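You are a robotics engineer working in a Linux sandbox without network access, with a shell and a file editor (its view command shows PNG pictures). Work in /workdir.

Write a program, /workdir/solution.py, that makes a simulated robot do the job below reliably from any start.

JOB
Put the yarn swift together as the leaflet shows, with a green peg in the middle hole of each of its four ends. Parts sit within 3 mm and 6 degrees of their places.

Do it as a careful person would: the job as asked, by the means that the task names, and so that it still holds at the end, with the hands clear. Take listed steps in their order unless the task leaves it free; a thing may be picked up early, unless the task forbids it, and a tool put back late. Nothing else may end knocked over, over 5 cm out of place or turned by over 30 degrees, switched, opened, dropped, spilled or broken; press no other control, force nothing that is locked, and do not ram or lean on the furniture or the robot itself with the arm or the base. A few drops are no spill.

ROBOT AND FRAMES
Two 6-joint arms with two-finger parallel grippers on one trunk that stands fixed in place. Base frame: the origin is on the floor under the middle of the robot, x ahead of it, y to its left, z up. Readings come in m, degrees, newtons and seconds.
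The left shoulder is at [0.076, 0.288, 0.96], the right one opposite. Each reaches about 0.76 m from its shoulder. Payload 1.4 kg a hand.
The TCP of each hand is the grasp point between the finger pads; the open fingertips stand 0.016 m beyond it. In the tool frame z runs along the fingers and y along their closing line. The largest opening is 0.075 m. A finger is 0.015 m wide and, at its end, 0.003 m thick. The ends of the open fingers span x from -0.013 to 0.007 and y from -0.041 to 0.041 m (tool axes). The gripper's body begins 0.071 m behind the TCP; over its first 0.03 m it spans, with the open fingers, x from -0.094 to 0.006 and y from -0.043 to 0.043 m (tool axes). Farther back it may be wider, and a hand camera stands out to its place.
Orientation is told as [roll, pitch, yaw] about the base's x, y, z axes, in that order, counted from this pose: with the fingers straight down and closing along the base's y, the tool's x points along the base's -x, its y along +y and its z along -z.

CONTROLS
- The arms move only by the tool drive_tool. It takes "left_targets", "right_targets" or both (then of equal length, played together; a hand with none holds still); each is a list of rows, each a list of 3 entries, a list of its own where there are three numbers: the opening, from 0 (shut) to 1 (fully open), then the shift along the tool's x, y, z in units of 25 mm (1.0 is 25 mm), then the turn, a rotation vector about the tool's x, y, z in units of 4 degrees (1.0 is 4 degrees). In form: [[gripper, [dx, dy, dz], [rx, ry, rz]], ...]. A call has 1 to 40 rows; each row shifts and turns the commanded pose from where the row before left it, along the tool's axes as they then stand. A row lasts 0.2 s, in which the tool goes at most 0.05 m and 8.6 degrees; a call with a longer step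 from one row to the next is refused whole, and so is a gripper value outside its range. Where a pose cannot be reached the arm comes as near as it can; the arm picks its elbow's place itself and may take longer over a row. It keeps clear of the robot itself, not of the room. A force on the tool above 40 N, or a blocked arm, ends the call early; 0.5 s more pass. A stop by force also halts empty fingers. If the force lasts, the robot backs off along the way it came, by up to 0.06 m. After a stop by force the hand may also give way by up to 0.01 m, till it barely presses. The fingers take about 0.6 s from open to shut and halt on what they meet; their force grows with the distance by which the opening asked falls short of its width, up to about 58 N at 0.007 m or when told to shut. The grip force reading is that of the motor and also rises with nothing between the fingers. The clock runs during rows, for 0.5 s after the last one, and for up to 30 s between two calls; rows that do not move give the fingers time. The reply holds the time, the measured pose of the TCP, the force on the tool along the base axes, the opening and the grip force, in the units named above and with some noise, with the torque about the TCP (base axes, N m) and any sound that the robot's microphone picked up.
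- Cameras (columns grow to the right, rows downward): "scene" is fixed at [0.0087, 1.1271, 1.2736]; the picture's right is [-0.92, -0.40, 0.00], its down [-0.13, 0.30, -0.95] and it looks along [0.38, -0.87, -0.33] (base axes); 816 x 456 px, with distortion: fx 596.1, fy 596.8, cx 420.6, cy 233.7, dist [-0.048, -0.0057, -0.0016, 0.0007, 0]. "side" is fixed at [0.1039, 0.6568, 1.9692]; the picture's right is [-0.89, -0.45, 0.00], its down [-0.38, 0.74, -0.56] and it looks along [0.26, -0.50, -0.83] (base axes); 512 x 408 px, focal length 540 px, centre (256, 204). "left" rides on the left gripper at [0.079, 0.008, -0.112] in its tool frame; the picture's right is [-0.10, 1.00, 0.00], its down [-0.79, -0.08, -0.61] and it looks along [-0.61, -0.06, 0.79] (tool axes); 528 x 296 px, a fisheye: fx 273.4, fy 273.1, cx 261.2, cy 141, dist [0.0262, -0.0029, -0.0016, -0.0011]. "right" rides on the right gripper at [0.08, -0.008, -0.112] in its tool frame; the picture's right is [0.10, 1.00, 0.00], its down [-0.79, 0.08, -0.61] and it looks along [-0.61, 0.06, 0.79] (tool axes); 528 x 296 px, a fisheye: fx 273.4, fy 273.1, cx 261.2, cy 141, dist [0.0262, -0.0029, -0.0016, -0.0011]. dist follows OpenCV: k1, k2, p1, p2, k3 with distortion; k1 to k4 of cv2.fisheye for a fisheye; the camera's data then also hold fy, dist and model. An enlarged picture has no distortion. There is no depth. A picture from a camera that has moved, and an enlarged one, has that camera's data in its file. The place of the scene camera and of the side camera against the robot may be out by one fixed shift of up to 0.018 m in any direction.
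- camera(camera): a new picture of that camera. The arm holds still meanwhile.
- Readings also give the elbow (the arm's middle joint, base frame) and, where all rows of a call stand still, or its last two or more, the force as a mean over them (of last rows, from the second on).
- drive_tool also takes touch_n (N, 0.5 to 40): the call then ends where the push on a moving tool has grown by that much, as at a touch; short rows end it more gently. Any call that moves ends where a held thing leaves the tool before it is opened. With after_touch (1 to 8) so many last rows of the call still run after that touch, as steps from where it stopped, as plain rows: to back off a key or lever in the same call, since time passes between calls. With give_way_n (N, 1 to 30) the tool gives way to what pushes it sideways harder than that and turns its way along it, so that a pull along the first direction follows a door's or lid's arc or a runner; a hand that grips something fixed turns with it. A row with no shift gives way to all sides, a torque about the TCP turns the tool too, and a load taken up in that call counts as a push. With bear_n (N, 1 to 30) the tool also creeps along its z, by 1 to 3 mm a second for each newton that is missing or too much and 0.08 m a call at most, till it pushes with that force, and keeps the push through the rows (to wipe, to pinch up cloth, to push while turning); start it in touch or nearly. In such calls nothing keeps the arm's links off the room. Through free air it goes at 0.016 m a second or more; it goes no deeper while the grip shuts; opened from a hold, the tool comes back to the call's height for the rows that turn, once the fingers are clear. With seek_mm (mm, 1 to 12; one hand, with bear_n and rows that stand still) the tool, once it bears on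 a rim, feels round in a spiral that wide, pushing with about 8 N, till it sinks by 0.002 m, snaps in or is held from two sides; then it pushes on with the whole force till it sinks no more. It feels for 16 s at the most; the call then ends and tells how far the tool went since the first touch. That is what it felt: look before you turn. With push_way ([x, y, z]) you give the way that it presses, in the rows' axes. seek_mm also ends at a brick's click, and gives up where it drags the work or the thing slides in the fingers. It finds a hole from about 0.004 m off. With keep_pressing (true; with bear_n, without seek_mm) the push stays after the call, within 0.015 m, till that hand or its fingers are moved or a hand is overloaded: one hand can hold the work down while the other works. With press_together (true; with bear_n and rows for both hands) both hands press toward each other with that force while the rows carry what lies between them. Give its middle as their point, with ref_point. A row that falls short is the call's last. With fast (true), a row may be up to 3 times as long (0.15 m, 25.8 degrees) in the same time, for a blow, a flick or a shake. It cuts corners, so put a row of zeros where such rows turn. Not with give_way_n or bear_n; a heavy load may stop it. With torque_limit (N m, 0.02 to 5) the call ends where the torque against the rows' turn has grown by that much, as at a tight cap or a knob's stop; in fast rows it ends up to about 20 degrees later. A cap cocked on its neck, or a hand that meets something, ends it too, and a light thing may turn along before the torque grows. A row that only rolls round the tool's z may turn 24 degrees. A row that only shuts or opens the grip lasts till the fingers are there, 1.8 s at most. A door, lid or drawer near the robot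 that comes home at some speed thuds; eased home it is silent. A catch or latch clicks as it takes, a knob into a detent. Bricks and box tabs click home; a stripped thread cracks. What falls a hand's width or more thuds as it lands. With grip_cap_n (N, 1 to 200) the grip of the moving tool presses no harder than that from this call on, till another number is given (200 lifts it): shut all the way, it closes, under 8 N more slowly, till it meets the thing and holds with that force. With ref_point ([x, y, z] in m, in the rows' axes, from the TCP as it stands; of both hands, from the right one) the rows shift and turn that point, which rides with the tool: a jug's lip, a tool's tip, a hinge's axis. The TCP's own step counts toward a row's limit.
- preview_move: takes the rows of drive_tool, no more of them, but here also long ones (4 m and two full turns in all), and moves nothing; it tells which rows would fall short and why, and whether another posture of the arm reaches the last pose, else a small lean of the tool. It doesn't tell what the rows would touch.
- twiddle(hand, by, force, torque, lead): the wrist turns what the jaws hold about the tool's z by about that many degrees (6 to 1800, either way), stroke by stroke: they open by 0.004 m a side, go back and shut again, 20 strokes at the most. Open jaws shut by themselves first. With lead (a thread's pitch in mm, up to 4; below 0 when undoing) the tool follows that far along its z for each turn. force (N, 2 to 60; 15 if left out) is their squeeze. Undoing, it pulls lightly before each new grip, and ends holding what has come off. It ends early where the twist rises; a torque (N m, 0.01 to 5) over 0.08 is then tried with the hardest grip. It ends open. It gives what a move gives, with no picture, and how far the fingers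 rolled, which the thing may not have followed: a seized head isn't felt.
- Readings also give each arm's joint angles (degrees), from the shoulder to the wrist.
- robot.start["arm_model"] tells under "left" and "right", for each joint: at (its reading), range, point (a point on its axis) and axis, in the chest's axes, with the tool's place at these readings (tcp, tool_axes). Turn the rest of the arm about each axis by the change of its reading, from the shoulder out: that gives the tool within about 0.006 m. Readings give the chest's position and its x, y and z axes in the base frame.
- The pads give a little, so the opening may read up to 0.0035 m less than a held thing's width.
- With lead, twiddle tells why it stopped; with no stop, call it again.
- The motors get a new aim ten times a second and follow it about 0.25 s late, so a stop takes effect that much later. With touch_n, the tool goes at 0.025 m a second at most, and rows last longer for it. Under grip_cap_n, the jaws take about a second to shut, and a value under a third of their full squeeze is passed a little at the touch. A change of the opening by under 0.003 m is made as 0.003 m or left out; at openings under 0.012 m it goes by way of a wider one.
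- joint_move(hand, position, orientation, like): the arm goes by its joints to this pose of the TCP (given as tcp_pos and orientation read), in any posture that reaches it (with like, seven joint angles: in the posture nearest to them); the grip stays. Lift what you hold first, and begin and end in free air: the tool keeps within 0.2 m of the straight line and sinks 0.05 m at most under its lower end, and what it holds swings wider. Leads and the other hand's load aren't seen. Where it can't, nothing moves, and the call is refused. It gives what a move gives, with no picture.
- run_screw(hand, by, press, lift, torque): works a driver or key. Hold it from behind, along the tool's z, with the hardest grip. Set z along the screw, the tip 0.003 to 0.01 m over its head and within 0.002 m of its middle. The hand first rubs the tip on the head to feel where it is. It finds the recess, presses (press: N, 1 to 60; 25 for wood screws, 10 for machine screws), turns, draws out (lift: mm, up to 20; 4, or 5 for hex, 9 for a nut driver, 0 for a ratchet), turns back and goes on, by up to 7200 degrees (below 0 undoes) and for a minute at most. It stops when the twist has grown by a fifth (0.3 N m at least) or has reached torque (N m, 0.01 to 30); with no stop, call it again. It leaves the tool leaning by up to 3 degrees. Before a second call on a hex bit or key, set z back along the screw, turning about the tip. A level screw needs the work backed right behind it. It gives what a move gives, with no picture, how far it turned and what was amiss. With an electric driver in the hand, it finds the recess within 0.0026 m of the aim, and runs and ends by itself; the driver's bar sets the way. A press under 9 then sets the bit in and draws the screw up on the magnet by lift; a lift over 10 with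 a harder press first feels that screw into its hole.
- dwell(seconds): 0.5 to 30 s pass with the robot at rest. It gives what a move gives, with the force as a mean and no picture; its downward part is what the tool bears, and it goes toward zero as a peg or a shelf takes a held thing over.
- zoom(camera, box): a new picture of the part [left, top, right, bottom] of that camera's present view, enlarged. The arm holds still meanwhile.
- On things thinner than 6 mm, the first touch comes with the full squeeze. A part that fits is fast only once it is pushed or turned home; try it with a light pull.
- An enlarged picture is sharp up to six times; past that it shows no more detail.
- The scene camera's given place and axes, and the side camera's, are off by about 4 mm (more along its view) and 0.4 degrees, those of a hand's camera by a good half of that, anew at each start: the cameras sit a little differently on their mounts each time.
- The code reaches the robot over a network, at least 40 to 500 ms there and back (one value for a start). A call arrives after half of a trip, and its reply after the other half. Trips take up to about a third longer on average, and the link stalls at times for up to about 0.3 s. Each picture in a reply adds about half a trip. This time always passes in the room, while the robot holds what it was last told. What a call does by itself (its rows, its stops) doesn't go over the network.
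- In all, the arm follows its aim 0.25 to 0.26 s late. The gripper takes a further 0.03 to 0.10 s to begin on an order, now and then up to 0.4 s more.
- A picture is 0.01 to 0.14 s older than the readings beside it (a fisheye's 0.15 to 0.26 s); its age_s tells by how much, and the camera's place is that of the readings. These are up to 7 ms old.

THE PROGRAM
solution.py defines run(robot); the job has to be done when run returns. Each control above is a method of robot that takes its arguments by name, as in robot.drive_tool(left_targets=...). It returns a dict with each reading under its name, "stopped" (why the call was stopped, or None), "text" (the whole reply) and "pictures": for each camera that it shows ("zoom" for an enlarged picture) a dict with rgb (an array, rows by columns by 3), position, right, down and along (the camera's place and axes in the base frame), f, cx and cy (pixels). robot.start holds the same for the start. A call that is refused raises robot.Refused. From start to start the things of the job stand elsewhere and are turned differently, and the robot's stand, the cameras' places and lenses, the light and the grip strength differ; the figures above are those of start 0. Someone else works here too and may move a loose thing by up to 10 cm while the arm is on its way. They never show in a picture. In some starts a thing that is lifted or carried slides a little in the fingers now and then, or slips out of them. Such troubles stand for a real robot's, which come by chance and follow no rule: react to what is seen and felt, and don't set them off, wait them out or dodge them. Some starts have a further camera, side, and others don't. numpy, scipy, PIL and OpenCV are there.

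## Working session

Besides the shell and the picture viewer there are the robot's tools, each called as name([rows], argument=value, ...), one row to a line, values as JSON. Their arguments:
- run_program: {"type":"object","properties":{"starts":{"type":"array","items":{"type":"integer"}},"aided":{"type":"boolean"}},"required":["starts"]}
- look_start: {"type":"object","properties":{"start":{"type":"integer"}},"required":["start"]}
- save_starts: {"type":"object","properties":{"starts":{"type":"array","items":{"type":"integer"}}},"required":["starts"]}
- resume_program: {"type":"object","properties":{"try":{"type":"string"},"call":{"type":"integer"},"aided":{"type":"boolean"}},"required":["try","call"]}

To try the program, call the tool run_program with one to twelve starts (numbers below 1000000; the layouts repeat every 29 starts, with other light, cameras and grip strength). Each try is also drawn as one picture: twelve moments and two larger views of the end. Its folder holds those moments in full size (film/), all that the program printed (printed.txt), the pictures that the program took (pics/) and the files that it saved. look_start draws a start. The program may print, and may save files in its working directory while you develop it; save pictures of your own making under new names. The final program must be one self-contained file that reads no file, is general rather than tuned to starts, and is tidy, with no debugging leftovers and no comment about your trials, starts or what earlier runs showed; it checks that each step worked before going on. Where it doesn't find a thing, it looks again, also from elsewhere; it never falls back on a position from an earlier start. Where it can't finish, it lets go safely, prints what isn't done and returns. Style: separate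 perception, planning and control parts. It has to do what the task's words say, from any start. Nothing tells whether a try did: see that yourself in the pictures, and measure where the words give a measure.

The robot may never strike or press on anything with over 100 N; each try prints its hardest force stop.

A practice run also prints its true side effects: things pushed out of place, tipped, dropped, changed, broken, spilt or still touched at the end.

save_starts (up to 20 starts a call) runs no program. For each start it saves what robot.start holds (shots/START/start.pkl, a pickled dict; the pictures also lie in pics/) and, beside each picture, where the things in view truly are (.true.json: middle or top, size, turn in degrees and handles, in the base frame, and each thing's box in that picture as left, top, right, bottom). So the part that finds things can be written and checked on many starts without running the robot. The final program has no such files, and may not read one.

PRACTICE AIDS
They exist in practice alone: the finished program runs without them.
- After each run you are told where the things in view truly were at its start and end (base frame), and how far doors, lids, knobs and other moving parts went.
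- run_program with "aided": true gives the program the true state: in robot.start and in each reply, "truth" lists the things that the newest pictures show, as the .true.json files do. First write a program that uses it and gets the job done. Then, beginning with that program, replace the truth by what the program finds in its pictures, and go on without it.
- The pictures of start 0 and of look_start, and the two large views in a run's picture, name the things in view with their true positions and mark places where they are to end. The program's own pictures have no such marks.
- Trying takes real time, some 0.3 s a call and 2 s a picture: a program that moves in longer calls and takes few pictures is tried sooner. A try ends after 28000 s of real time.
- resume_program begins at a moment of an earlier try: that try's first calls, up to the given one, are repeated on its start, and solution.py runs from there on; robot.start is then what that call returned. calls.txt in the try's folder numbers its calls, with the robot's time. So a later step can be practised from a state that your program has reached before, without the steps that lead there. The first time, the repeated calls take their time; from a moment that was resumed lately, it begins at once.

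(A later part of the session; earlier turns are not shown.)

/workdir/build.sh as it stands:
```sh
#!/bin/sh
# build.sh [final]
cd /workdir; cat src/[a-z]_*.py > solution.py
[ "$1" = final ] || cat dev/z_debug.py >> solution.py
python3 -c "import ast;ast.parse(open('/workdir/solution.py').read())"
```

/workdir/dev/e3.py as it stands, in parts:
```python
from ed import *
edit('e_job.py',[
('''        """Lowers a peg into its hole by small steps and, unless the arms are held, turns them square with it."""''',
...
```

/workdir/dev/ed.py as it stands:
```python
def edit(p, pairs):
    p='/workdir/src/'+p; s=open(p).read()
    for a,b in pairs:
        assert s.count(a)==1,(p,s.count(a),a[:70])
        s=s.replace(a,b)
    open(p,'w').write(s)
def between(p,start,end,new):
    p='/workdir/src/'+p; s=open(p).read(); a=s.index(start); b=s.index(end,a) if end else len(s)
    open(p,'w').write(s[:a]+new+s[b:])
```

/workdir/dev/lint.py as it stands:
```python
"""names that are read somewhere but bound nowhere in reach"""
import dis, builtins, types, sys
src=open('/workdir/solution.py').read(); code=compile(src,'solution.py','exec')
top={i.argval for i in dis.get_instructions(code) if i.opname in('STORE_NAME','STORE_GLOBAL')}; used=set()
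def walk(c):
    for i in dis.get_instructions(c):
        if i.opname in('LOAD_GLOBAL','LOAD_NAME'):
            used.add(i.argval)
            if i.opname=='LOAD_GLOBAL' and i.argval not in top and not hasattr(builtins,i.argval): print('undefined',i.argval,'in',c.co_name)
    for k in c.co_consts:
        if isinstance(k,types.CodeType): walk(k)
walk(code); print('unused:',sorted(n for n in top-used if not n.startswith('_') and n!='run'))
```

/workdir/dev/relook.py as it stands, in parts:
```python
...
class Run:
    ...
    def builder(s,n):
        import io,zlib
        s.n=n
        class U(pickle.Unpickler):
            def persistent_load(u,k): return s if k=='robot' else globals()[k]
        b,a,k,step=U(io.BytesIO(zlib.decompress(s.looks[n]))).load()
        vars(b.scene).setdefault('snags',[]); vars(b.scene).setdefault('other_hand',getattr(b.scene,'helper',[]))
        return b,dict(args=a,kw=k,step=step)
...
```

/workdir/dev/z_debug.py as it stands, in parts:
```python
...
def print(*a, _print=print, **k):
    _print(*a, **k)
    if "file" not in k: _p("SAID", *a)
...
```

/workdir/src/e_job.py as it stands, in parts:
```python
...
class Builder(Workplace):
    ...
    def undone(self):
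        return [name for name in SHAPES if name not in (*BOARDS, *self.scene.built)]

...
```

```bash
cd /workdir; cp bak/src_23/*.py src/; ./build.sh; diff <(sed '/development tracing/,$d' solution.py) <(sed '/development tracing/,$d' runs/072_start81/solution.py) && echo same-as-072; cat src/b_perception.py | head -420
```

```text
same-as-072
# ======================================================================================
# Perception
# ======================================================================================

GRIPPER_GREY = 0.25     # the fingers' brightness where the table's is 1
SURE_SUPPORT, FARTHEST_VIEW = 0.76, 0.85    # what it takes to believe in a thing at first sight
NEAR_VIEW = 0.55        # from within which a thing's place is told well
MAP_STEP = 0.002
MAP_X, MAP_Y = np.arange(0.15, 0.95, MAP_STEP), np.arange(-0.75, 0.75, MAP_STEP)


def ramp(values, zero, one):
    return np.clip((values - zero) / (one - zero), 0, 1)


def likeness(rgb, colour):
    """How much each white-balanced pixel looks like the colour class, from 0 to 1."""
    logs = np.log(np.maximum(rgb, 0) + 0.01)
    red, blue, light = logs[..., 0] - logs[..., 1], logs[..., 2] - logs[..., 1], rgb[..., 1]
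    if colour == WOOD:
        return ramp(blue, -0.1, -0.25) * ramp(red, -0.1, 0.03) * ramp(red + 0.35 * blue, 0.2, 0.12) \
            * ramp(light, 0.2, 0.35)
    if colour == DARK:
        return ramp(red, 0.05, 0.18) * ramp(red + 0.35 * blue, 0.04, 0.11) * ramp(light, 0.8, 0.55)
    if colour == GREEN:
        return ramp(red, -0.15, -0.35) * ramp(blue, -0.03, -0.15)
    if colour == SHADED:
        return np.maximum(likeness(rgb, GREEN), ramp(light, 0.34, 0.24))
    if colour == SLATE:
        return ramp(blue - red, -0.2, -0.05) * ramp(red, -0.35, -0.2) * ramp(light, 0.8, 0.6)
    grey = ramp(np.hypot(red, blue), 0.22, 0.12)
    return grey * ramp(light, 0.25, 0.5) if colour == WHITE else grey * ramp(light, 1.0, 0.5)


def likenesses(rgb, colours):
    """The likeness of each column of pixels to its own colour class."""
    like = np.zeros(rgb.shape[:2])
    for colour in set(colours):
        like[:, colours == colour] = likeness(rgb[:, colours == colour], colour)
    return like


def whiteness(rgb):
    """Like the white class, but only where it is well lit."""
    return likeness(rgb, WHITE) * ramp(rgb[..., 1], 0.55, 0.9)


def camera_pose(shot):
    axes = np.array([shot["right"], shot["down"], shot["along"]]).T
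    left, _, right = np.linalg.svd(axes)
    return rigid(left @ right, shot["position"])


class Picture:
    """An enlarged, distortion-free picture of a hand camera, placed in the room."""

    def __init__(self, shot, mount, tool, doubt, opening, gains=None):
        self.tool, self.pose, self.doubt = tool, tool @ mount, doubt
        self.focal, self.centre = shot["f"], np.array([shot["cx"], shot["cy"]]) - 0.5
        raw = cv2.GaussianBlur(shot["rgb"].astype(np.float32), (0, 0), 0.6)
        self.size = np.array(raw.shape[1::-1])
        gripper = np.zeros(raw.shape[:2], np.uint8)
        for hull in gripper_hulls(opening):
            outline = np.clip(self.project(carry(tool, hull))[0], -1e5, 1e5)
            cv2.fillConvexPoly(gripper, cv2.convexHull(outline.round().astype(np.int32)), 1)
        self.gains = self._white_balance(raw, gripper) if gains is None else gains
        self.rgb = raw * self.gains
        margin = 2 * int(0.012 * self.focal) + 1
        self.clear = 1.0 - cv2.dilate(gripper, np.ones((margin, margin), np.uint8)).astype(np.float32)

    @staticmethod
    def _white_balance(raw, gripper):
        """Gains that make the grey fingers neutral and the brightest wide grey surface 1."""
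        fingers = raw[cv2.erode(gripper, np.ones((25, 25), np.uint8)) > 0]
        fingers = fingers[fingers[:, 1] <= np.percentile(fingers[:, 1], 70)]
        gains = GRIPPER_GREY / np.median(fingers, axis=0)
        seen = (raw * gains)[(gripper == 0) & (whiteness(raw * gains) > 0.5)]
        if len(seen) > 0.1 * gripper.size:
            gains = gains / np.percentile(seen[:, 1], 70)
        return gains.astype(np.float32)

    @property
    def eye(self):
        return self.pose[:3, 3]

    def moved(self, motion):
        other = copy.copy(self)
        other.tool, other.pose = motion @ self.tool, motion @ self.pose
        return other

    def project(self, points):
        """Pixels and depths of points of the room."""
        local = (points - self.eye) @ self.pose[:3, :3]
        depth = local[..., 2]
        return local[..., :2] / np.maximum(depth, 0.005)[..., None] * self.focal + self.centre, depth

    def remoteness(self, point):
        """How far a point seems to shift over the table for each radian that the camera errs."""
        sight = self.eye - point
        return np.linalg.norm(sight) / max(unit(sight)[2], 0.4)

    def sample(self, image, pixels):
        pixels = pixels.astype(np.float32)
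        return cv2.remap(image, pixels[..., 0], pixels[..., 1], cv2.INTER_LINEAR)

    def shows(self, points, border=2.0):
        pixels, depth = self.project(points)
        inside = (depth > 0.02) & np.all((pixels > border) & (pixels < self.size - 1 - border), axis=-1)
        return inside & (self.sample(self.clear, pixels[None])[0] > 0.99)

    def from_above(self, image, height):
        """The image laid on the level plane at this height, and where the plane is in view."""
        x, y = np.meshgrid(MAP_X, MAP_Y, indexing="ij")
        pixels, depth = self.project(np.stack([x, y, np.full_like(x, height)], axis=-1))
        seen = (self.sample(self.clear, pixels) > 0.99) & (depth > 0.02)
        return self.sample(image.astype(np.float32), pixels), seen.astype(np.float32)


@dataclass
class Item:
    """A part at a pose; spread tells how far it may be from there."""
    shape: Shape
    pose: np.ndarray
    spread: np.ndarray = field(default_factory=lambda: spread(5, 3, 2, 4))
    held: bool = False
    pivot: np.ndarray = field(default_factory=lambda: np.zeros(3))  # the point that it would turn about
    support: float = 0.0    # the share of its outline that the picture bears out
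    merit: float = 0.0      # edge points that show plainly around its middle, less those that do not
    seen: int = 0           # outline points in view
    remoteness: float = 0.0     # of the view that it was seen in
    remainder: np.ndarray = None    # the further step, in its own axes, that the picture alone asks for
    doubt: np.ndarray = None        # the covariance of that step

    @property
    def place(self):
        return self.pose[:3, 3]

    @property
    def reach(self):
        """How far from the item's edges to look for those of the picture."""
        if self.held:
            return 1.6 * self.spread[2]
        most = 0.03 if self.shape is BOARD else 0.014 if self.shape.boxes else 0.01
        return np.clip(1.6 * self.spread[1], 0.004, most)

    @property
    def found(self):
        return self.seen >= 25 and self.support >= 0.55

    def moved(self, motion):
        return replace(self, pose=motion @ self.pose)


def nearest_gap(points, things):
    return min([item.shape.distance(carry(inverse(item.pose), points)).min() for item in things], default=1.0)


def visible_edges(picture, item, scene):
    """The item's edge samples that the picture should show, with a flag for outline edges."""
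    eye = carry(inverse(item.pose), picture.eye)
    edges = item.shape.outline(eye)
    sight = unit(eye - edges["point"])
    one, other = (edges["face"] * sight).sum(axis=1), (edges["other_face"] * sight).sum(axis=1)
    painted = np.isin(edges["colour"], (GREEN, SHADED))
    top = painted & (edges["face"][:, 2] > 0.99)
    # Seen at a flat angle, a peg's top mirrors what lies behind it, so the paint seems to end at the near rim.
    mirrors = top & (one > 0.08) & (one < np.where(edges["colour"] == SHADED, 0.28, 0.44))
    one[mirrors], edges["colour"][mirrors] = -1.0, GREEN
    outline = (one * other < 0) & ~edges["hole"]
    steep = (np.minimum(one, other) > 0.28) & (top | ~painted)
    keep = np.where(edges["hole"], one > 0.15, outline | steep)
    keep &= picture.shows(carry(item.pose, edges["point"]))
    edges, outline = edges[keep], outline[keep]
    lifted = edges["point"] + 0.0002 * (edges["face"] + edges["other_face"])
    lifted[edges["hole"]] += 0.002 * edges["face"][edges["hole"]]
    lifted[(edges["colour"] == GREEN) & (lifted[:, 2] < 0.006), 2] = 0.006     # no seat hides a peg's shoulder
    keep = np.ones(len(edges), bool)
    for body in scene:
        local = inverse(body.pose)
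        keep &= ~body.shape.hides(carry(local @ item.pose, lifted), carry(local, picture.eye))
    return edges[keep], outline[keep]


def edge_frames(picture, pose, edges):
    """Each edge sample's pixel, its direction there, and the outward direction across it."""
    points, rotation = carry(pose, edges["point"]), pose[:3, :3]
    pixels = picture.project(points)[0]
    along = unit(picture.project(points + 1e-4 * edges["tangent"] @ rotation.T)[0] - pixels)
    outward = np.where(edges["hole"][:, None], edges["other_face"], edges["face"] + edges["other_face"])
    lean = picture.project(points + 1e-4 * outward @ rotation.T)[0] - pixels
    across = along[:, ::-1] * (1, -1)
    return pixels, along, across * np.where((across * lean).sum(axis=1) < 0, -1, 1)[:, None]


def slide(picture, items, scene, reach=0.024):
    """How well the items' outlines show at best, and the motion over the table that brings them there."""
    samples = []
    for item in items:
        edges, outline = visible_edges(picture, item, scene)
        edges = edges[(outline | edges["hole"]) & (edges["colour"] == item.shape.colour)]
        samples.append((edges, carry(item.pose, edges["point"]), edge_frames(picture, item.pose, edges)[2]))
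    edges, points, across = (np.concatenate(part) for part in zip(*samples))
    if len(edges) < 10:
        return 0.0, np.eye(4)
    edges, points, across = (part[::1 + len(part) // 120] for part in (edges, points, across))
    steps = np.arange(-reach, reach + 0.001, 0.002)
    shifts = np.array(list(itertools.product(steps, steps, [0.0])))
    best = (-1.0, None)
    for yaw in np.arange(-6, 6.1, 1.5) if items[0].shape.boxes else [0.0]:
        turned = swayed(items[0].place, np.radians([0, 0, 0, 0, 0, yaw]))
        pixels = picture.project(carry(turned, points) + shifts[:, None])[0]
        inner, outer = (picture.sample(picture.rgb, pixels + way * across) for way in (-2.5, 2.5))
        lighter = inner.mean(axis=2) - outer.mean(axis=2)
        contrast = np.linalg.norm(inner - outer, axis=2) / (0.15 + np.minimum(inner, outer).mean(axis=2))
        kind = np.where(edges["hole"], lighter > 0, 1.3 - likenesses(outer, edges["colour"]))
        score = np.sqrt(np.minimum(contrast, 0.4)) * kind * likenesses(inner, edges["colour"])
        score = (score * picture.sample(picture.clear, pixels)).mean(axis=1)
        score *= 1 - 0.15 * np.linalg.norm(shifts, axis=1) / reach - 0.01 * abs(yaw)
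        if score.max() > best[0]:
            best = score.max(), shift(*shifts[score.argmax()]) @ turned
    return best


@dataclass
class Match:
    """Edge samples of a part, each with the picture's edge that was found for it."""
    edges: np.ndarray
    outline: np.ndarray     # whether the sample is on the part's outline
    targets: np.ndarray     # pixels
    across: np.ndarray
    valid: np.ndarray
    likeness: np.ndarray    # of the pixels on the part's side
    contrast: np.ndarray


def match_edges(picture, pose, edges, outline, reach):
    """For each edge sample, the best fitting image edge within reach pixels across it."""
    pixels, along, across = edge_frames(picture, pose, edges)
    steps = np.arange(-reach - 2, reach + 2.01, 0.5)
    track = pixels[:, None] + steps[:, None] * across[:, None]
    colours = sum(picture.sample(picture.rgb, track + side * along[:, None]) for side in (-1, 0, 1)) / 3
    clear = picture.sample(picture.clear, track) > 0.99
    like = likenesses(colours.swapaxes(0, 1), edges["colour"]).T
    slope = np.linalg.norm(colours[:, 2:] - colours[:, :-2], axis=2)[:, 2:-2]
    light = colours.mean(axis=2)
    inner, outer = like[:, :-8], like[:, 8:]
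    darker = light[:, :-8] - light[:, 8:]
    kind = np.where(outline[:, None], 1.15 - outer, 0.3)
    kind[(outline & (edges["colour"] == SHADED))[:, None] & (outer > 0.5)] = 0.0
    kind = np.where(edges["hole"][:, None], darker > 0, kind) * (inner + 0.05)
    here = slope[:, 1:-1]
    contrast = here / (0.15 + np.minimum(light[:, :-8], light[:, 8:]))
    peak = (here >= slope[:, :-2]) & (here >= slope[:, 2:]) & (contrast > 0.035) & clear[:, 4:-4]
    score = peak * np.sqrt(contrast) * kind * np.exp(-(steps[4:-4] / reach)**2)
    best, rows = score.argmax(axis=1), np.arange(len(edges))
    before, at, after = (slope[rows, best + k] for k in range(3))
    offset = steps[best + 4] + 0.25 * (before - after) / np.minimum(before - 2 * at + after, -1e-9)
    valid = (score[rows, best] > 0) & (abs(offset) < reach + 1)
    targets = pixels + np.where(valid, offset, 0)[:, None] * across
    return Match(edges, outline, targets, across, valid, inner[rows, best], contrast[rows, best])


def edge_equations(picture, points, match):
    """Pixel misses, and how they change as each point moves through the room."""
    (pixels, depth), targets, across = picture.project(points), match.targets, match.across
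    slant = (pixels - picture.centre) / picture.focal
    gradient = np.c_[across, -(across * slant).sum(axis=1)] * (picture.focal / depth)[:, None]
    return ((pixels - targets) * across).sum(axis=1), gradient @ picture.pose[:3, :3].T


def lever(pose, points, gradient):
    return np.c_[gradient @ pose[:3, :3], np.cross(points - pose[:3, 3], gradient) @ pose[:3, :3]]


def shared_errors(match, points):
    """Ways in which many edge samples err alike, one to a column, each at its usual size in pixels.

    Blur and shadow shift whole edges, above all those on the table, and a peg's flats alter its girth.
    """
    edges = match.edges
    kinds = edges["kind"][:, None] == np.unique(edges["kind"])
    on_table = points[:, 2] < TABLE + 0.002
    girth = (edges["colour"] == GREEN) & (abs(edges["tangent"][:, 2]) > 0.9)
    return np.c_[kinds * np.where(on_table, 0.6, 0.25)[:, None], 0.25 * match.outline, girth]


def fit(picture, items, others=()):
    """Moves the camera and the items, each within its doubt, until their edges match.

    Others only hide things. Returns the corrected picture and the moved items.
    """
    prior = block_diag(np.linalg.inv(picture.doubt), *[np.diag(item.spread**-2) for item in items])
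    state = np.zeros(len(prior))

    def placed():
        sway = swayed(picture.tool[:3, 3], state[:6])
        return picture.moved(sway), [
            replace(item, pose=(sway if item.held else np.eye(4)) @ item.pose @ swayed(item.pivot, own),
                    support=0.0, seen=0)
            for item, own in zip(items, state[6:].reshape(-1, 6))]

    widest = np.array([item.reach * picture.focal / np.linalg.norm(item.place - picture.eye)
                       for item in items]).clip(3, 40)
    for radii in np.round(np.vstack([widest, np.geomspace(widest, 2, 6), np.full(len(items), 2)])):
        view, current = placed()
        matches, evidence = {}, {}
        for k, item in enumerate(current):
            edges, outline = visible_edges(view, item, current + list(others))
            if len(edges):
                matches[k] = match_edges(view, item.pose, edges, outline, radii[k])
        for _ in range(3):
            normal, pull = prior.copy(), -prior @ state
            for k, match in matches.items():
                points = carry(current[k].pose, match.edges["point"])
                miss, gradient = edge_equations(view, points, match)
                rows = np.c_[lever(shift(*view.tool[:3, 3]), points, gradient) * (0 if items[k].held else -1),
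                             lever(current[k].pose @ shift(*items[k].pivot), points, gradient)]
                scale = max(0.5, radii[k] / 4)
                weight = match.valid / (1 + (miss / scale)**2)**1.5 / (4 * scale**2)
                shared = shared_errors(match, points)
                felt = shared.T * weight
                weighted = rows.T * weight - (felt @ rows).T @ np.linalg.solve(felt @ shared + np.eye(len(felt)), felt)
                columns = np.r_[:6, 6 * k + 6:6 * k + 12]
                normal[np.ix_(columns, columns)] += weighted @ rows
                pull[columns] -= weighted @ miss
                evidence[k] = weighted[6:] @ rows[:, 6:], -weighted[6:] @ miss
            state = state + np.linalg.solve(normal, pull)
            view, current = placed()
    view.doubt = np.linalg.inv(normal)[:6, :6]
    for k, (information, pull) in evidence.items():
        current[k].doubt = np.linalg.inv(information + np.diag(spread(50, 50, 30, 30)**-2))
        current[k].remainder = current[k].doubt @ pull
        judge(view, current[k], matches[k])
    return view, current


def judge(picture, item, match):
    """Notes how well the picture bears the item out, by its weaker kind of edges."""
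    edges = match.edges
    near = match.valid & (abs(edge_equations(picture, carry(item.pose, edges["point"]), match)[0]) < 1.2)
    coloured = match.likeness > 0.25
    good = near & (coloured | (match.contrast > 0.12) | (edges["colour"] == STEEL))
    telling = match.outline | edges["hole"]
    lengthwise = abs(edges["tangent"][:, np.subtract(*item.shape.bounds()).argmin()]) > 0.9999
    shares = [good[group].mean() for group in (telling & lengthwise, telling & ~lengthwise) if group.sum() >= 8]
    item.support = (0.7 * min(shares, default=0.0) + 0.3 * max(shares, default=0.0)) \
        * ramp((good & coloured).sum() / max(good.sum(), 1), 0.05, 0.3)
    item.seen = int(telling.sum())
    item.remoteness = picture.remoteness(item.place)
    middle, plain = abs(edges["point"][:, 0]) < 0.021, near & (match.contrast > 0.07)
    item.merit = (plain & middle).sum() - 2.0 * (telling & middle & ~plain).sum()


def peaks(score, threshold, gap, count):
    """Map cells of the best scores, at least gap apart."""
    score, found = score.copy(), []
    while len(found) < count and score.max() > threshold:
        i, j = np.unravel_index(score.argmax(), score.shape)
        found.append((i, j))
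        cv2.circle(score, (int(j), int(i)), int(gap / MAP_STEP), -1.0, -1)
    return found


def spot_slabs(picture, like, length, width, height, count=4):
    """Level poses at which a rectangle of this likeness and size may lie, best first."""
    like, seen = picture.from_above(like, height)
    evidence = cv2.resize((2 * like - 1) * seen, None, fx=0.5, fy=0.5, interpolation=cv2.INTER_AREA)
    rows, columns = evidence.shape
    side = int(np.hypot(rows, columns)) + 1
    inner = [int(size / MAP_STEP / 4) * 2 + 1 for size in (length, width)]
    outer = [inner[0] + 10, inner[1] + 6]
    best, best_yaw = np.full(evidence.shape, -1, np.float32), np.zeros(evidence.shape)
    for yaw in range(-90, 90, 3):
        warp = cv2.getRotationMatrix2D((columns / 2, rows / 2), -yaw, 1)
        warp[:, 2] += (side / 2 - columns / 2, side / 2 - rows / 2)
        turned = cv2.warpAffine(evidence, warp, (side, side))
        core, whole = (cv2.boxFilter(turned, -1, tuple(size[::-1]), normalize=False) for size in (inner, outer))
        ring = np.prod(outer) - np.prod(inner)
        score = 0.6 * core / np.prod(inner) - 0.4 * (whole - core) / ring
        score = cv2.warpAffine(score, warp, (columns, rows), flags=cv2.INTER_LINEAR | cv2.WARP_INVERSE_MAP)
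        best_yaw[score > best], best = yaw, np.maximum(score, best)
    best = cv2.resize(best, None, fx=2, fy=2, interpolation=cv2.INTER_CUBIC)
    return [level(MAP_X[i], MAP_Y[j], height, best_yaw[i // 2, j // 2])
            for i, j in peaks(best, 0.35, max(0.03, width), count)]


def spot_discs(picture, height, count=4):
    """Level poses at which a white ring with a dark hole may lie, best first."""
    light, seen = picture.from_above(np.log(picture.rgb[..., 1] + 0.05), height)
    white = picture.from_above(whiteness(picture.rgb), height)[0]
    radius = np.hypot(*np.mgrid[-18:19, -18:19]) * MAP_STEP

    def mean(image, near, far):
        kernel = ((radius >= near) & (radius <= far)).astype(np.float32)
        return cv2.filter2D(image, -1, kernel / kernel.sum())

    face = mean(light, 0.009, 0.019)
    blotchy = np.sqrt(np.maximum(mean(light**2, 0.009, 0.019) - face**2, 0))
    score = np.minimum(face - mean(light, 0, 0.003), 0.5) + np.minimum(face - mean(light, 0.027, 0.034), 0.3)
    score = (score - 3 * blotchy) * (mean(white * seen, 0.009, 0.019) > 0.8) * seen
    return [level(MAP_X[i], MAP_Y[j], height) for i, j in peaks(score, 0.12, 0.03, count)]


def spot_pegs(picture, height, count=6):
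    """Poses at which a peg may stand with its shoulder at this height, best first."""
    green = likeness(picture.rgb, GREEN)

    def layer(z):
        like, seen = picture.from_above(green, height + z)
        return cv2.blur((2 * like - 1) * seen, (5, 5))

    body = np.mean([layer(z) for z in np.linspace(0.005, PEG_LENGTH - 0.005, 6)], axis=0)
    ends = np.mean([layer(z) for z in (-0.022, -0.014, PEG_LENGTH + 0.014)], axis=0)
    return [level(MAP_X[i], MAP_Y[j], height) for i, j in peaks(0.7 * body - 0.3 * ends, 0.55, 0.04, count)]


def spot(picture, shape):
    """Guesses at where things of this shape are in the picture."""
    if shape is BOARD:
        like = np.max([likeness(picture.rgb, colour) for colour in (SLATE, WOOD, DARK, GREEN)], axis=0)
```

```bash
cd /workdir; ./build.sh final; python3 dev/lint.py; grep -n "open(\|pickle\|truth\|print(\|start[0-9]\|TODO\|debug\|trial" solution.py; awk 'length>120' solution.py | wc -l; grep -n "#" solution.py | grep -v "# ====" | cut -c1-150 | sed 's/.*#/#/' | tr '\n' ' ' | cut -c1-6000
```

```text
unused: []
1106:            trial, motion = copy.copy(self), shift(z=lift)
1107:            trial.picture = self.picture.moved(motion)
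1108:            trial.confirm({name: item.moved(motion) if item.held else item for name, item in guesses.items()}, unsure)
1109:            found = [trial.items[name] for name in resting if name in trial.items]
1112:                best, most = trial, evidence
1182:            trials = []
1187:                trials.append((score * (1 - abs(yaw) / 900), motion @ jump))
1188:            return max(trials, key=lambda trial: trial[0])[1]
1237:                trial = copy.copy(self)
1238:                trial._accept(picture, {})
1239:                if picture.remoteness(guess.place) > FARTHEST_VIEW or trial.in_view(guess) < 0.4 \
1242:                trial.confirm({name: guess})
1243:                item = trial.items.get(name)
1244:                if trial.picture is not picture and item.support > best[0] and trial._plainly_shows(name, taken):
1245:                    best = item.support, trial
1519:def footprint():
1540:    feet = (footprint() @ sites[:, :3, :3].transpose(0, 2, 1) + sites[:, None, :3, 3]).reshape(-1, 3)
1555:                      for x, y in table_points(scene, carry(turn("z", yaw), footprint())[:, 0].max() - 0.005, 0.015)])
2443:                print(f"Trying again: {mishap}.")
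2515:        print("The yarn swift is together.")
2517:        print(f"Not finished: {reason}. Not in place: {', '.join(builder.undone()) or 'no part that it knows of'}.")
2521:        print(f"The hands are not parked: {reason}.")
0
# Geometry # The robot # in the tool frame # newton metres a radian # by which friction makes a joint trail its aim # an arm that is any nearer to being stretched strays far from its readings # Balls that enclose the forearm, the wrist and the hand, in their frames: x, y, z and radius in millimetres. # A finger's cross-sections along the tool's z: (z, rear x, front x, thickness). # The parts # (low corner, high corner) # (radius, bottom, top, colour) # a peg in the hand has its top in the shade # lays a peg on its side, with its top toward +x # Perception # the fingers' brightness where the table's is 1 # what it takes to believe in a thing at first sight # from within which a thing's place is told well # the point that it would turn about # the share of its outline that the picture bears out # edge points that show plainly around its middle, less those that do not # outline points in view # of the view that it was seen in # the further step, in its own axes, that the picture alone asks for # the covariance of that step # Seen at a flat angle, a peg's top mirrors what lies behind it, so the paint seems to end at the near rim. # no seat hides a peg's shoulder # whether the sample is on the part's outline # pixels # of the pixels on the part's side # where things were last known to be before they went missing # the parts of the swift so far, each with its place on the base # the base's pose, as all the parts on its pin tell it # how far the arms have turned on the pin # those that pegs were taken from # where fingertips were held up on their way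 to a part # the hand that is not at work, while it is near the swift # the readings are much truer in position than in orientation # the disc is as light as the table # Planning # the cost from which on a plan may touch something on its way # the margin that an arm needs to move finely # what it takes to be worth moving the base before building on it # the tool's pose in the part's frame # of the fingers on the way to the part and away from it # how far the fingertips reach down past the part's top # the turns about its axis that leave the part the same # whether the part can be fitted in this grip, and not only be shifted # the tool's pose, from the part's place along the room's axes # lying; fingers that lean toward the tenon can stand it up # Control # in the tool frame # where it was taken from # of the swift's arms, as this hand saw them before it touched them # the hand at work # The job # the part's final pose, in the frame of its host # the part that it goes into; None for the swift's axis or the table # its height over that place where it meets the pin or the hole # the steps whose pegs the other hand can hold the arms by; first that of the same arm # of its leading end from the seat's axis, along the room's x and y # while the other hand steadies the swift: that hand, its load and the load's step # ---- taking and letting go # is how the camera would see it from the grip # from this low the part may be hard to make out # so that it is looked at from nearer # ---- fitting # it stands in the other arm's way # arms that do not follow the hand are at rest # in the end, a peg that binds may stay high # on the flat, so it is farther off than the bevel is wide # under the peg's shoulder # once it is in, what is left of the miss is an error of sight # once it is in, pulling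 it out again could upset the swift # arms that turn are not at rest # steadying the arm may be what fails # a bar in the hand would hide the swift # ---- the leaflet's steps 
```

```bash
cd /workdir; python3 - <<'E'
import sys; sys.path.insert(0,'dev')
from ed import *
edit('e_job.py',[("""        print(f"Not finished: {reason}. Not in place: {', '.join(builder.undone()) or 'no part that it knows of'}.")
""","""        print(f"Not finished: {reason}. Known not to be in place: {', '.join(builder.undone()) or 'nothing'}.",
              "The other parts were in place when last seen, but have not been checked again.")
""")])
E
./build.sh final; python3 dev/lint.py; tail -16 solution.py; python3 -c "import solution; print('imports')"; rm -rf __pycache__; cp solution.py bak/final_078.py; md5sum solution.py
```

```text
unused: []
        self.dismiss_helper()
        self.park()


def run(robot):
    builder = Builder(robot)
    try:
        builder.build()
        print("The yarn swift is together.")
    except (Unfinished, Mishap, robot.Refused) as reason:
        print(f"Not finished: {reason}. Known not to be in place: {', '.join(builder.undone()) or 'nothing'}.",
              "The other parts were in place when last seen, but have not been checked again.")
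    try:
        builder.withdraw()
    except (Mishap, robot.Refused) as reason:
        print(f"The hands are not parked: {reason}.")
imports
13abe83a8377869588c621f6678c6331  solution.py
```

run_program(starts=[232,233,234,235,236,237,238,239,240,241])

```text
start 232: the program ran to its end; ended at 800 s after 411 calls; force stops 0; side effects: none; picture: runs/078_start232/film.png
truly, at the start (base frame, m): swift base middle [0.494, -0.008, 0.77], turned -12.0 degrees; dark cross foot middle [0.486, 0.196, 0.763], turned -14.0 degrees; bearing disc middle [0.653, -0.287, 0.752], turned -36.0 degrees; swift arm middle [0.505, 0.273, 0.763], turned -14.0 degrees; swift arm middle [0.524, 0.351, 0.763], turned -14.0 degrees; green yarn peg middle [0.411, -0.324, 0.798], turned -84.0 degrees; green yarn peg middle [0.421, -0.423, 0.798], turned -84.0 degrees; green yarn peg middle [0.51, -0.313, 0.798], turned -84.0 degrees; green yarn peg middle [0.521, -0.412, 0.798], turned -84.0 degrees; swift peg board middle [0.516, -0.373, 0.752], turned -84.0 degrees; swift bar board middle [0.505, 0.273, 0.747], turned -104.0 degrees
truly, at the end (base frame, m): swift base middle [0.449, -0.088, 0.77], turned 0.0 degrees; dark cross foot middle [0.449, -0.088, 0.749], turned -90.0 degrees; bearing disc middle [0.449, -0.088, 0.764], turned 24.0 degrees; swift arm middle [0.449, -0.088, 0.779], turned 0.0 degrees; swift arm middle [0.449, -0.089, 0.779], turned -90.0 degrees; green yarn peg middle [0.344, -0.089, 0.822], turned -38.0 degrees; green yarn peg middle [0.449, -0.194, 0.822], turned -56.0 degrees; green yarn peg middle [0.448, 0.016, 0.822], turned -39.0 degrees; green yarn peg middle [0.554, -0.088, 0.822], turned -9.0 degrees; swift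 peg board middle [0.514, -0.372, 0.752], turned -84.0 degrees; swift bar board middle [0.505, 0.273, 0.747], turned -104.0 degrees
truly, parts that move: closet door slides from 0 (shut) to 880 (open) mm: 880 at the start, 880 to 880 on the way, 880 at the end
The yarn swift is together.

start 233: the program ran to its end; ended at 552 s after 363 calls; force stops 0; side effects: none; picture: runs/078_start233/film.png
truly, at the start (base frame, m): swift base middle [0.441, -0.059, 0.77], turned 149.0 degrees; dark cross foot middle [0.459, 0.229, 0.763], turned 2.0 degrees; bearing disc middle [0.55, -0.354, 0.752], turned -74.0 degrees; swift arm middle [0.539, 0.32, 0.763], turned 6.0 degrees; swift arm middle [0.453, 0.388, 0.763], turned 2.0 degrees; green yarn peg middle [0.354, -0.231, 0.798], turned -98.0 degrees; green yarn peg middle [0.34, -0.33, 0.798], turned -98.0 degrees; green yarn peg middle [0.453, -0.245, 0.798], turned -98.0 degrees; green yarn peg middle [0.439, -0.344, 0.798], turned -98.0 degrees; swift bar board middle [0.456, 0.309, 0.747], turned -88.0 degrees; swift peg board middle [0.444, -0.305, 0.752], turned -98.0 degrees
truly, at the end (base frame, m): swift base middle [0.407, -0.012, 0.77], turned 105.0 degrees; dark cross foot middle [0.407, -0.012, 0.749], turned 15.0 degrees; bearing disc middle [0.407, -0.012, 0.764], turned 16.0 degrees; swift arm middle [0.407, -0.012, 0.779], turned -75.0 degrees; swift arm middle [0.407, -0.012, 0.779], turned 14.0 degrees; green yarn peg middle [0.381, 0.089, 0.822], turned -61.0 degrees; green yarn peg middle [0.433, -0.114, 0.822], turned -64.0 degrees; green yarn peg middle [0.509, 0.013, 0.822], turned -64.0 degrees; green yarn peg middle [0.305, -0.038, 0.822], turned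 -35.0 degrees; swift peg board middle [0.443, -0.305, 0.752], turned -98.0 degrees; swift bar board middle [0.456, 0.309, 0.747], turned -88.0 degrees; closet door middle [0.327, -0.716, 1.056], slid to 0.88 (shut 0.0, open 0.88)
truly, parts that move: closet door slides from 0 (shut) to 880 (open) mm: 880 at the start, 880 to 880 on the way, 880 at the end
The yarn swift is together.

start 234: the program ran to its end; ended at 577 s after 397 calls; force stops 0; side effects: none; picture: runs/078_start234/film.png
truly, at the start (base frame, m): swift base middle [0.541, 0.052, 0.77], turned 13.0 degrees; dark cross foot middle [0.491, 0.337, 0.763], turned 1.0 degrees; bearing disc middle [0.57, -0.18, 0.752], turned 65.0 degrees; swift arm middle [0.49, 0.417, 0.763], turned 1.0 degrees; swift arm middle [0.488, 0.497, 0.763], turned 1.0 degrees; green yarn peg middle [0.402, -0.13, 0.798], turned -91.0 degrees; green yarn peg middle [0.4, -0.23, 0.798], turned -91.0 degrees; green yarn peg middle [0.502, -0.132, 0.798], turned -91.0 degrees; green yarn peg middle [0.5, -0.232, 0.798], turned -91.0 degrees; closet door middle [0.377, -0.616, 1.056], slid to 0.88 (shut 0.0, open 0.88); swift bar board middle [0.49, 0.417, 0.747], turned -89.0 degrees; swift peg board middle [0.501, -0.192, 0.752], turned -91.0 degrees
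truly, at the end (base frame, m): swift base middle [0.438, 0.044, 0.77], turned -45.0 degrees; dark cross foot middle [0.438, 0.044, 0.749], turned 45.0 degrees; bearing disc middle [0.438, 0.044, 0.764], turned 112.0 degrees; swift arm middle [0.438, 0.044, 0.779], turned -45.0 degrees; swift arm middle [0.438, 0.044, 0.779], turned 45.0 degrees; green yarn peg middle [0.512, 0.118, 0.822], turned -58.0 degrees; green yarn peg middle [0.363, -0.03, 0.822], turned -46.0 degrees; green yarn peg middle [0.364, 0.118, 0.822], turned -59.0 degrees; green yarn peg middle [0.512, -0.03, 0.822], turned -72.0 degrees; closet door middle [0.377, -0.616, 1.056], slid to 0.88 (shut 0.0, open 0.88); swift bar board middle [0.49, 0.418, 0.747], turned -89.0 degrees; swift peg board middle [0.499, -0.192, 0.752], turned -91.0 degrees
truly, parts that move: closet door slides from 0 (shut) to 880 (open) mm: 880 at the start, 880 to 880 on the way, 880 at the end
Trying again: the left hand was stopped (stopped in row 8 (left hand): the held thing left the tool; the commanded pose is now the measured one).
The yarn swift is together.

start 235: the program ran to its end; ended at 610 s after 440 calls; force stops 0; side effects: none; picture: runs/078_start235/film.png
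truly, at the start (base frame, m): swift base middle [0.546, 0.168, 0.77], turned 5.0 degrees; dark cross foot middle [0.529, 0.28, 0.763], turned 5.0 degrees; bearing disc middle [0.647, -0.143, 0.752], turned -78.0 degrees; swift arm middle [0.522, 0.36, 0.763], turned 5.0 degrees; swift arm middle [0.514, 0.44, 0.763], turned 5.0 degrees; green yarn peg middle [0.406, -0.197, 0.798], turned -80.0 degrees; green yarn peg middle [0.423, -0.295, 0.798], turned -80.0 degrees; green yarn peg middle [0.505, -0.18, 0.798], turned -80.0 degrees; green yarn peg middle [0.522, -0.278, 0.798], turned -80.0 degrees; closet door middle [0.377, -0.666, 1.056], slid to 0.88 (shut 0.0, open 0.88); swift bar board middle [0.522, 0.36, 0.747], turned -85.0 degrees; swift peg board middle [0.515, -0.239, 0.752], turned -80.0 degrees
truly, at the end (base frame, m): swift base middle [0.454, 0.024, 0.77], turned -60.0 degrees; dark cross foot middle [0.453, 0.024, 0.749], turned 30.0 degrees; bearing disc middle [0.454, 0.024, 0.764], turned 12.0 degrees; swift arm middle [0.454, 0.024, 0.779], turned -59.0 degrees; swift arm middle [0.454, 0.024, 0.779], turned 31.0 degrees; green yarn peg middle [0.544, 0.079, 0.822], turned -78.0 degrees; green yarn peg middle [0.365, -0.03, 0.822], turned -19.0 degrees; green yarn peg middle [0.4, 0.114, 0.822], turned -51.0 degrees; green yarn peg middle [0.509, -0.066, 0.822], turned -49.0 degrees; closet door middle [0.377, -0.666, 1.056], slid to 0.88 (shut 0.0, open 0.88); swift bar board middle [0.522, 0.36, 0.747], turned -85.0 degrees; swift peg board middle [0.514, -0.239, 0.752], turned -80.0 degrees
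truly, parts that move: closet door slides from 0 (shut) to 880 (open) mm: 880 at the start, 880 to 880 on the way, 880 at the end
The yarn swift is together.

start 236: the program ran to its end; ended at 789 s after 403 calls; force stops 0; side effects: none; picture: runs/078_start236/film.png
truly, at the start (base frame, m): swift base middle [0.535, 0.044, 0.77], turned 62.0 degrees; dark cross foot middle [0.581, 0.25, 0.763], turned 6.0 degrees; bearing disc middle [0.692, -0.359, 0.752], turned -99.0 degrees; swift arm middle [0.572, 0.329, 0.763], turned 6.0 degrees; swift arm middle [0.563, 0.409, 0.763], turned 6.0 degrees; green yarn peg middle [0.448, -0.261, 0.798], turned -89.0 degrees; green yarn peg middle [0.45, -0.361, 0.798], turned -89.0 degrees; green yarn peg middle [0.548, -0.26, 0.798], turned -89.0 degrees; green yarn peg middle [0.55, -0.36, 0.798], turned -89.0 degrees; closet door middle [0.427, -0.716, 1.056], slid to 0.88 (shut 0.0, open 0.88); swift bar board middle [0.572, 0.329, 0.747], turned -84.0 degrees; swift peg board middle [0.549, -0.32, 0.752], turned -89.0 degrees
truly, at the end (base frame, m): swift base middle [0.509, -0.043, 0.77], turned 0.0 degrees; dark cross foot middle [0.509, -0.043, 0.749], turned -90.0 degrees; bearing disc middle [0.509, -0.043, 0.764], turned -85.0 degrees; swift arm middle [0.51, -0.043, 0.779], turned 0.0 degrees; swift arm middle [0.51, -0.043, 0.779], turned -90.0 degrees; green yarn peg middle [0.405, -0.043, 0.822], turned -46.0 degrees; green yarn peg middle [0.509, -0.148, 0.822], turned -71.0 degrees; green yarn peg middle [0.51, 0.062, 0.822], turned -14.0 degrees; green yarn peg middle [0.614, -0.042, 0.822], turned -13.0 degrees; swift peg board middle [0.547, -0.319, 0.752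], turned -89.0 degrees; closet door middle [0.427, -0.716, 1.056], slid to 0.88 (shut 0.0, open 0.88); swift bar board middle [0.572, 0.329, 0.747], turned -84.0 degrees
truly, parts that move: closet door slides from 0 (shut) to 880 (open) mm: 880 at the start, 880 to 880 on the way, 880 at the end
The yarn swift is together.

start 237: the program ran to its end; ended at 838 s after 448 calls; force stops 0; side effects: none; picture: runs/078_start237/film.png
truly, at the start (base frame, m): swift base middle [0.483, -0.217, 0.77], turned -175.0 degrees; dark cross foot middle [0.481, 0.141, 0.763], turned -7.0 degrees; bearing disc middle [0.76, -0.444, 0.746], turned 76.0 degrees; swift arm middle [0.491, 0.221, 0.763], turned -7.0 degrees; swift arm middle [0.5, 0.3, 0.763], turned -7.0 degrees; green yarn peg middle [0.396, -0.332, 0.798], turned -93.0 degrees; green yarn peg middle [0.39, -0.432, 0.798], turned -93.0 degrees; green yarn peg middle [0.496, -0.338, 0.798], turned -93.0 degrees; green yarn peg middle [0.49, -0.437, 0.798], turned -93.0 degrees; swift peg board middle [0.492, -0.398, 0.752], turned -93.0 degrees; swift bar board middle [0.491, 0.221, 0.747], turned -97.0 degrees
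truly, at the end (base frame, m): swift base middle [0.435, -0.063, 0.77], turned -165.0 degrees; dark cross foot middle [0.435, -0.062, 0.749], turned -75.0 degrees; bearing disc middle [0.435, -0.063, 0.764], turned 148.0 degrees; swift arm middle [0.435, -0.063, 0.779], turned 15.0 degrees; swift arm middle [0.435, -0.063, 0.779], turned -75.0 degrees; green yarn peg middle [0.409, 0.039, 0.822], turned -51.0 degrees; green yarn peg middle [0.462, -0.164, 0.822], turned -63.0 degrees; green yarn peg middle [0.537, -0.035, 0.822], turned -65.0 degrees; green yarn peg middle [0.334, -0.091, 0.822], turned -34.0 degrees; swift peg board middle [0.491, -0.398, 0.752], turned -93.0 degrees; swift bar board middle [0.491, 0.221, 0.747], turned -97.0 degrees
truly, parts that move: closet door slides from 0 (shut) to 880 (open) mm: 880 at the start, 880 to 880 on the way, 880 at the end
The yarn swift is together.

start 238: the program ran to its end; ended at 566 s after 376 calls; force stops 0; side effects: none; picture: runs/078_start238/film.png
truly, at the start (base frame, m): swift base middle [0.49, 0.051, 0.77], turned -37.0 degrees; dark cross foot middle [0.444, 0.331, 0.763], turned -11.0 degrees; bearing disc middle [0.582, -0.154, 0.752], turned -4.0 degrees; swift arm middle [0.458, 0.409, 0.763], turned -11.0 degrees; swift arm middle [0.473, 0.488, 0.763], turned -11.0 degrees; green yarn peg middle [0.344, -0.16, 0.798], turned -90.0 degrees; green yarn peg middle [0.345, -0.26, 0.798], turned -90.0 degrees; green yarn peg middle [0.444, -0.159, 0.798], turned -90.0 degrees; green yarn peg middle [0.445, -0.259, 0.798], turned -90.0 degrees; swift peg board middle [0.445, -0.219, 0.752], turned -90.0 degrees; swift bar board middle [0.458, 0.409, 0.747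], turned -101.0 degrees; closet door middle [0.327, -0.616, 1.056], slid to 0.88 (shut 0.0, open 0.88)
truly, at the end (base frame, m): swift base middle [0.394, 0.063, 0.77], turned 1.0 degrees; dark cross foot middle [0.394, 0.063, 0.749], turned -89.0 degrees; bearing disc middle [0.394, 0.063, 0.764], turned 70.0 degrees; swift arm middle [0.394, 0.062, 0.779], turned 0.0 degrees; swift arm middle [0.394, 0.062, 0.779], turned -89.0 degrees; green yarn peg middle [0.392, 0.167, 0.822], turned -44.0 degrees; green yarn peg middle [0.394, -0.042, 0.822], turned -47.0 degrees; green yarn peg middle [0.289, 0.062, 0.822], turned -46.0 degrees; green yarn peg middle [0.498, 0.063, 0.822], turned -58.0 degrees; closet door middle [0.327, -0.616, 1.056], slid to 0.88 (shut 0.0, open 0.88); swift bar board middle [0.458, 0.409, 0.747], turned -101.0 degrees; swift peg board middle [0.443, -0.219, 0.752], turned -90.0 degrees
truly, parts that move: closet door slides from 0 (shut) to 880 (open) mm: 880 at the start, 880 to 880 on the way, 880 at the end
The yarn swift is together.

start 239: the program ran to its end; ended at 557 s after 363 calls; force stops 0; side effects: none; picture: runs/078_start239/film.png
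truly, at the start (base frame, m): swift base middle [0.494, 0.075, 0.77], turned 46.0 degrees; dark cross foot middle [0.4, 0.28, 0.763], turned 5.0 degrees; bearing disc middle [0.521, -0.293, 0.752], turned 179.0 degrees; swift arm middle [0.393, 0.36, 0.763], turned 5.0 degrees; swift arm middle [0.385, 0.44, 0.763], turned 5.0 degrees; green yarn peg middle [0.315, -0.208, 0.798], turned -87.0 degrees; green yarn peg middle [0.32, -0.308, 0.798], turned -87.0 degrees; green yarn peg middle [0.415, -0.203, 0.798], turned -87.0 degrees; green yarn peg middle [0.42, -0.303, 0.798], turned -87.0 degrees; swift bar board middle [0.393, 0.36, 0.747], turned -85.0 degrees; swift peg board middle [0.418, -0.263, 0.752], turned -87.0 degrees
truly, at the end (base frame, m): swift base middle [0.352, 0.003, 0.77], turned 60.0 degrees; dark cross foot middle [0.352, 0.002, 0.749], turned -30.0 degrees; bearing disc middle [0.352, 0.003, 0.764], turned 150.0 degrees; swift arm middle [0.353, 0.003, 0.779], turned -121.0 degrees; swift arm middle [0.353, 0.003, 0.779], turned -31.0 degrees; green yarn peg middle [0.262, 0.056, 0.822], turned 4.0 degrees; green yarn peg middle [0.298, -0.087, 0.822], turned 20.0 degrees; green yarn peg middle [0.408, 0.093, 0.822], turned -56.0 degrees; green yarn peg middle [0.443, -0.051, 0.822], turned -54.0 degrees; swift bar board middle [0.393, 0.36, 0.747], turned -85.0 degrees; closet door middle [0.277, -0.666, 1.056], slid to 0.88 (shut 0.0, open 0.88); swift peg board middle [0.416, -0.264, 0.752], turned -87.0 degrees
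truly, parts that move: closet door slides from 0 (shut) to 880 (open) mm: 880 at the start, 880 to 880 on the way, 880 at the end
The yarn swift is together.

start 240: the program ran to its end; ended at 574 s after 373 calls; force stops 0; side effects: none; picture: runs/078_start240/film.png
truly, at the start (base frame, m): swift base middle [0.379, 0.008, 0.77], turned 123.0 degrees; dark cross foot middle [0.405, 0.315, 0.763], turned -7.0 degrees; bearing disc middle [0.521, -0.159, 0.752], turned 141.0 degrees; swift arm middle [0.415, 0.395, 0.763], turned -7.0 degrees; swift arm middle [0.424, 0.474, 0.763], turned -7.0 degrees; green yarn peg middle [0.312, -0.198, 0.798], turned -95.0 degrees; green yarn peg middle [0.303, -0.297, 0.798], turned -95.0 degrees; green yarn peg middle [0.411, -0.207, 0.798], turned -95.0 degrees; green yarn peg middle [0.402, -0.306, 0.798], turned -95.0 degrees; swift peg board middle [0.406, -0.266, 0.752], turned -95.0 degrees; swift bar board middle [0.415, 0.395, 0.747], turned -97.0 degrees
truly, at the end (base frame, m): swift base middle [0.38, 0.009, 0.77], turned 123.0 degrees; dark cross foot middle [0.38, 0.009, 0.749], turned 33.0 degrees; bearing disc middle [0.38, 0.009, 0.764], turned -141.0 degrees; swift arm middle [0.38, 0.009, 0.779], turned -57.0 degrees; swift arm middle [0.38, 0.009, 0.779], turned 33.0 degrees; green yarn peg middle [0.323, 0.097, 0.822], turned -47.0 degrees; green yarn peg middle [0.438, -0.079, 0.822], turned -130.0 degrees; green yarn peg middle [0.468, 0.067, 0.822], turned -61.0 degrees; green yarn peg middle [0.292, -0.048, 0.822], turned -48.0 degrees; swift bar board middle [0.415, 0.395, 0.747], turned -97.0 degrees; closet door middle [0.277, -0.666, 1.056], slid to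 0.88 (shut 0.0, open 0.88); swift peg board middle [0.405, -0.268, 0.752], turned -95.0 degrees
truly, parts that move: closet door slides from 0 (shut) to 880 (open) mm: 880 at the start, 880 to 880 on the way, 880 at the end
The yarn swift is together.

start 241: the program ran to its end; ended at 646 s after 405 calls; force stops 0; side effects: none; picture: runs/078_start241/film.png
truly, at the start (base frame, m): swift base middle [0.408, -0.045, 0.77], turned 162.0 degrees; dark cross foot middle [0.454, 0.302, 0.763], turned 2.0 degrees; bearing disc middle [0.612, -0.124, 0.749], turned -95.0 degrees; swift arm middle [0.452, 0.382, 0.763], turned 2.0 degrees; swift arm middle [0.449, 0.462, 0.763], turned 2.0 degrees; green yarn peg middle [0.378, -0.213, 0.798], turned -88.0 degrees; green yarn peg middle [0.38, -0.313, 0.798], turned -88.0 degrees; green yarn peg middle [0.478, -0.21, 0.798], turned -88.0 degrees; green yarn peg middle [0.48, -0.31, 0.798], turned -88.0 degrees; swift bar board middle [0.452, 0.382, 0.747], turned -88.0 degrees; swift peg board middle [0.479, -0.27, 0.752], turned -88.0 degrees
truly, at the end (base frame, m): swift base middle [0.407, 0.015, 0.77], turned 120.0 degrees; dark cross foot middle [0.407, 0.015, 0.749], turned 30.0 degrees; bearing disc middle [0.407, 0.015, 0.764], turned -36.0 degrees; swift arm middle [0.407, 0.015, 0.779], turned -60.0 degrees; swift arm middle [0.407, 0.015, 0.779], turned 30.0 degrees; green yarn peg middle [0.355, 0.106, 0.822], turned -62.0 degrees; green yarn peg middle [0.459, -0.076, 0.822], turned -54.0 degrees; green yarn peg middle [0.498, 0.067, 0.822], turned -43.0 degrees; green yarn peg middle [0.316, -0.036, 0.822], turned -44.0 degrees; closet door middle [0.327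, -0.666, 1.056], slid to 0.88 (shut 0.0, open 0.88); swift bar board middle [0.452, 0.382, 0.747], turned -88.0 degrees; swift peg board middle [0.478, -0.271, 0.752], turned -88.0 degrees
truly, parts that move: closet door slides from 0 (shut) to 880 (open) mm: 880 at the start, 880 to 880 on the way, 880 at the end
The yarn swift is together.
```

```bash
cd /workdir; cat > dev/check078.py <<'E'
import numpy as np
# base xy yaw | foot xyz yaw | disc xyz | arm xyz yaw | arm xyz yaw | 4 pegs xyz   (mm, degrees; from the run's reply)
D={232:[(449,-88,0),(449,-88,749,-90),(449,-88,764),(449,-88,779,0),(449,-89,779,-90),(344,-89),(449,-194),(448,16),(554,-88)],
233:[(407,-12,105),(407,-12,749,15),(407,-12,764),(407,-12,779,-75),(407,-12,779,14),(381,89),(433,-114),(509,13),(305,-38)],
234:[(438,44,-45),(438,44,749,45),(438,44,764),(438,44,779,-45),(438,44,779,45),(512,118),(363,-30),(364,118),(512,-30)],
235:[(454,24,-60),(453,24,749,30),(454,24,764),(454,24,779,-59),(454,24,779,31),(544,79),(365,-30),(400,114),(509,-66)],
236:[(509,-43,0),(509,-43,749,-90),(509,-43,764),(510,-43,779,0),(510,-43,779,-90),(405,-43),(509,-148),(510,62),(614,-42)],
237:[(435,-63,-165),(435,-62,749,-75),(435,-63,764),(435,-63,779,15),(435,-63,779,-75),(409,39),(462,-164),(537,-35),(334,-91)],
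238:[(394,63,1),(394,63,749,-89),(394,63,764),(394,62,779,0),(394,62,779,-89),(392,167),(394,-42),(289,62),(498,63)],
239:[(352,3,60),(352,2,749,-30),(352,3,764),(353,3,779,-121),(353,3,779,-31),(262,56),(298,-87),(408,93),(443,-51)],
240:[(380,9,123),(380,9,749,33),(380,9,764),(380,9,779,-57),(380,9,779,33),(323,97),(438,-79),(468,67),(292,-48)],
241:[(407,15,120),(407,15,749,30),(407,15,764),(407,15,779,-60),(407,15,779,30),(355,106),(459,-76),(498,67),(316,-36)]}
w=lambda a:abs((a+45)%90-45)
for s,(b,f,d,a1,a2,*P) in D.items():
    o=np.array(b[:2]); ax=max(np.hypot(*(np.array(p[:2])-o)) for p in (f,d,a1,a2))
    holes=lambda y,o:[o+105*np.array([np.cos(t),np.sin(t)]) for t in np.radians(y+np.arange(4)*90)]
    pa=max(min(np.hypot(*(h-p)) for p in P) for h in holes(a1[3],np.array(a1[:2])))
    pb=max(min(np.hypot(*(h-p)) for p in P) for h in holes(b[2],o))
    print(s,'off axis %.1f mm'%ax,'twist',max(w(x[3]-b[2]) for x in (f,a1,a2)),'deg; peg off hole %.1f mm (%.1f in base frame)'%(pa,pb))
E
python3 dev/check078.py; md5sum solution.py runs/078_start234/solution.py; grep -n -i "left the tool\|thud" runs/078_start*/calls.txt | cut -c1-200; ls runs/078_start234 runs/078_start234/film | head -30
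```

```text
232 off axis 1.0 mm twist 0 deg; peg off hole 1.4 mm (1.4 in base frame)
233 off axis 0.0 mm twist 1 deg; peg off hole 2.3 mm (2.3 in base frame)
234 off axis 0.0 mm twist 0 deg; peg off hole 0.8 mm (0.8 in base frame)
235 off axis 1.0 mm twist 1 deg; peg off hole 1.0 mm (2.7 in base frame)
236 off axis 1.0 mm twist 0 deg; peg off hole 1.4 mm (1.0 in base frame)
237 off axis 1.0 mm twist 0 deg; peg off hole 1.3 mm (1.3 in base frame)
238 off axis 1.0 mm twist 1 deg; peg off hole 2.0 mm (2.1 in base frame)
239 off axis 1.0 mm twist 1 deg; peg off hole 1.5 mm (3.6 in base frame)
240 off axis 0.0 mm twist 0 deg; peg off hole 0.8 mm (0.8 in base frame)
241 off axis 0.0 mm twist 0 deg; peg off hole 1.5 mm (1.5 in base frame)
13abe83a8377869588c621f6678c6331  solution.py
13abe83a8377869588c621f6678c6331  runs/078_start234/solution.py
runs/078_start234:
calls.txt
film
film.png
pics
printed.txt
solution.py

runs/078_start234/film:
00_0s.png
01_33s.png
02_57s.png
03_83s.png
04_115s.png
05_149s.png
06_204s.png
07_256s.png
08_320s.png
09_395s.png
10_491s.png
11_577s.png
```

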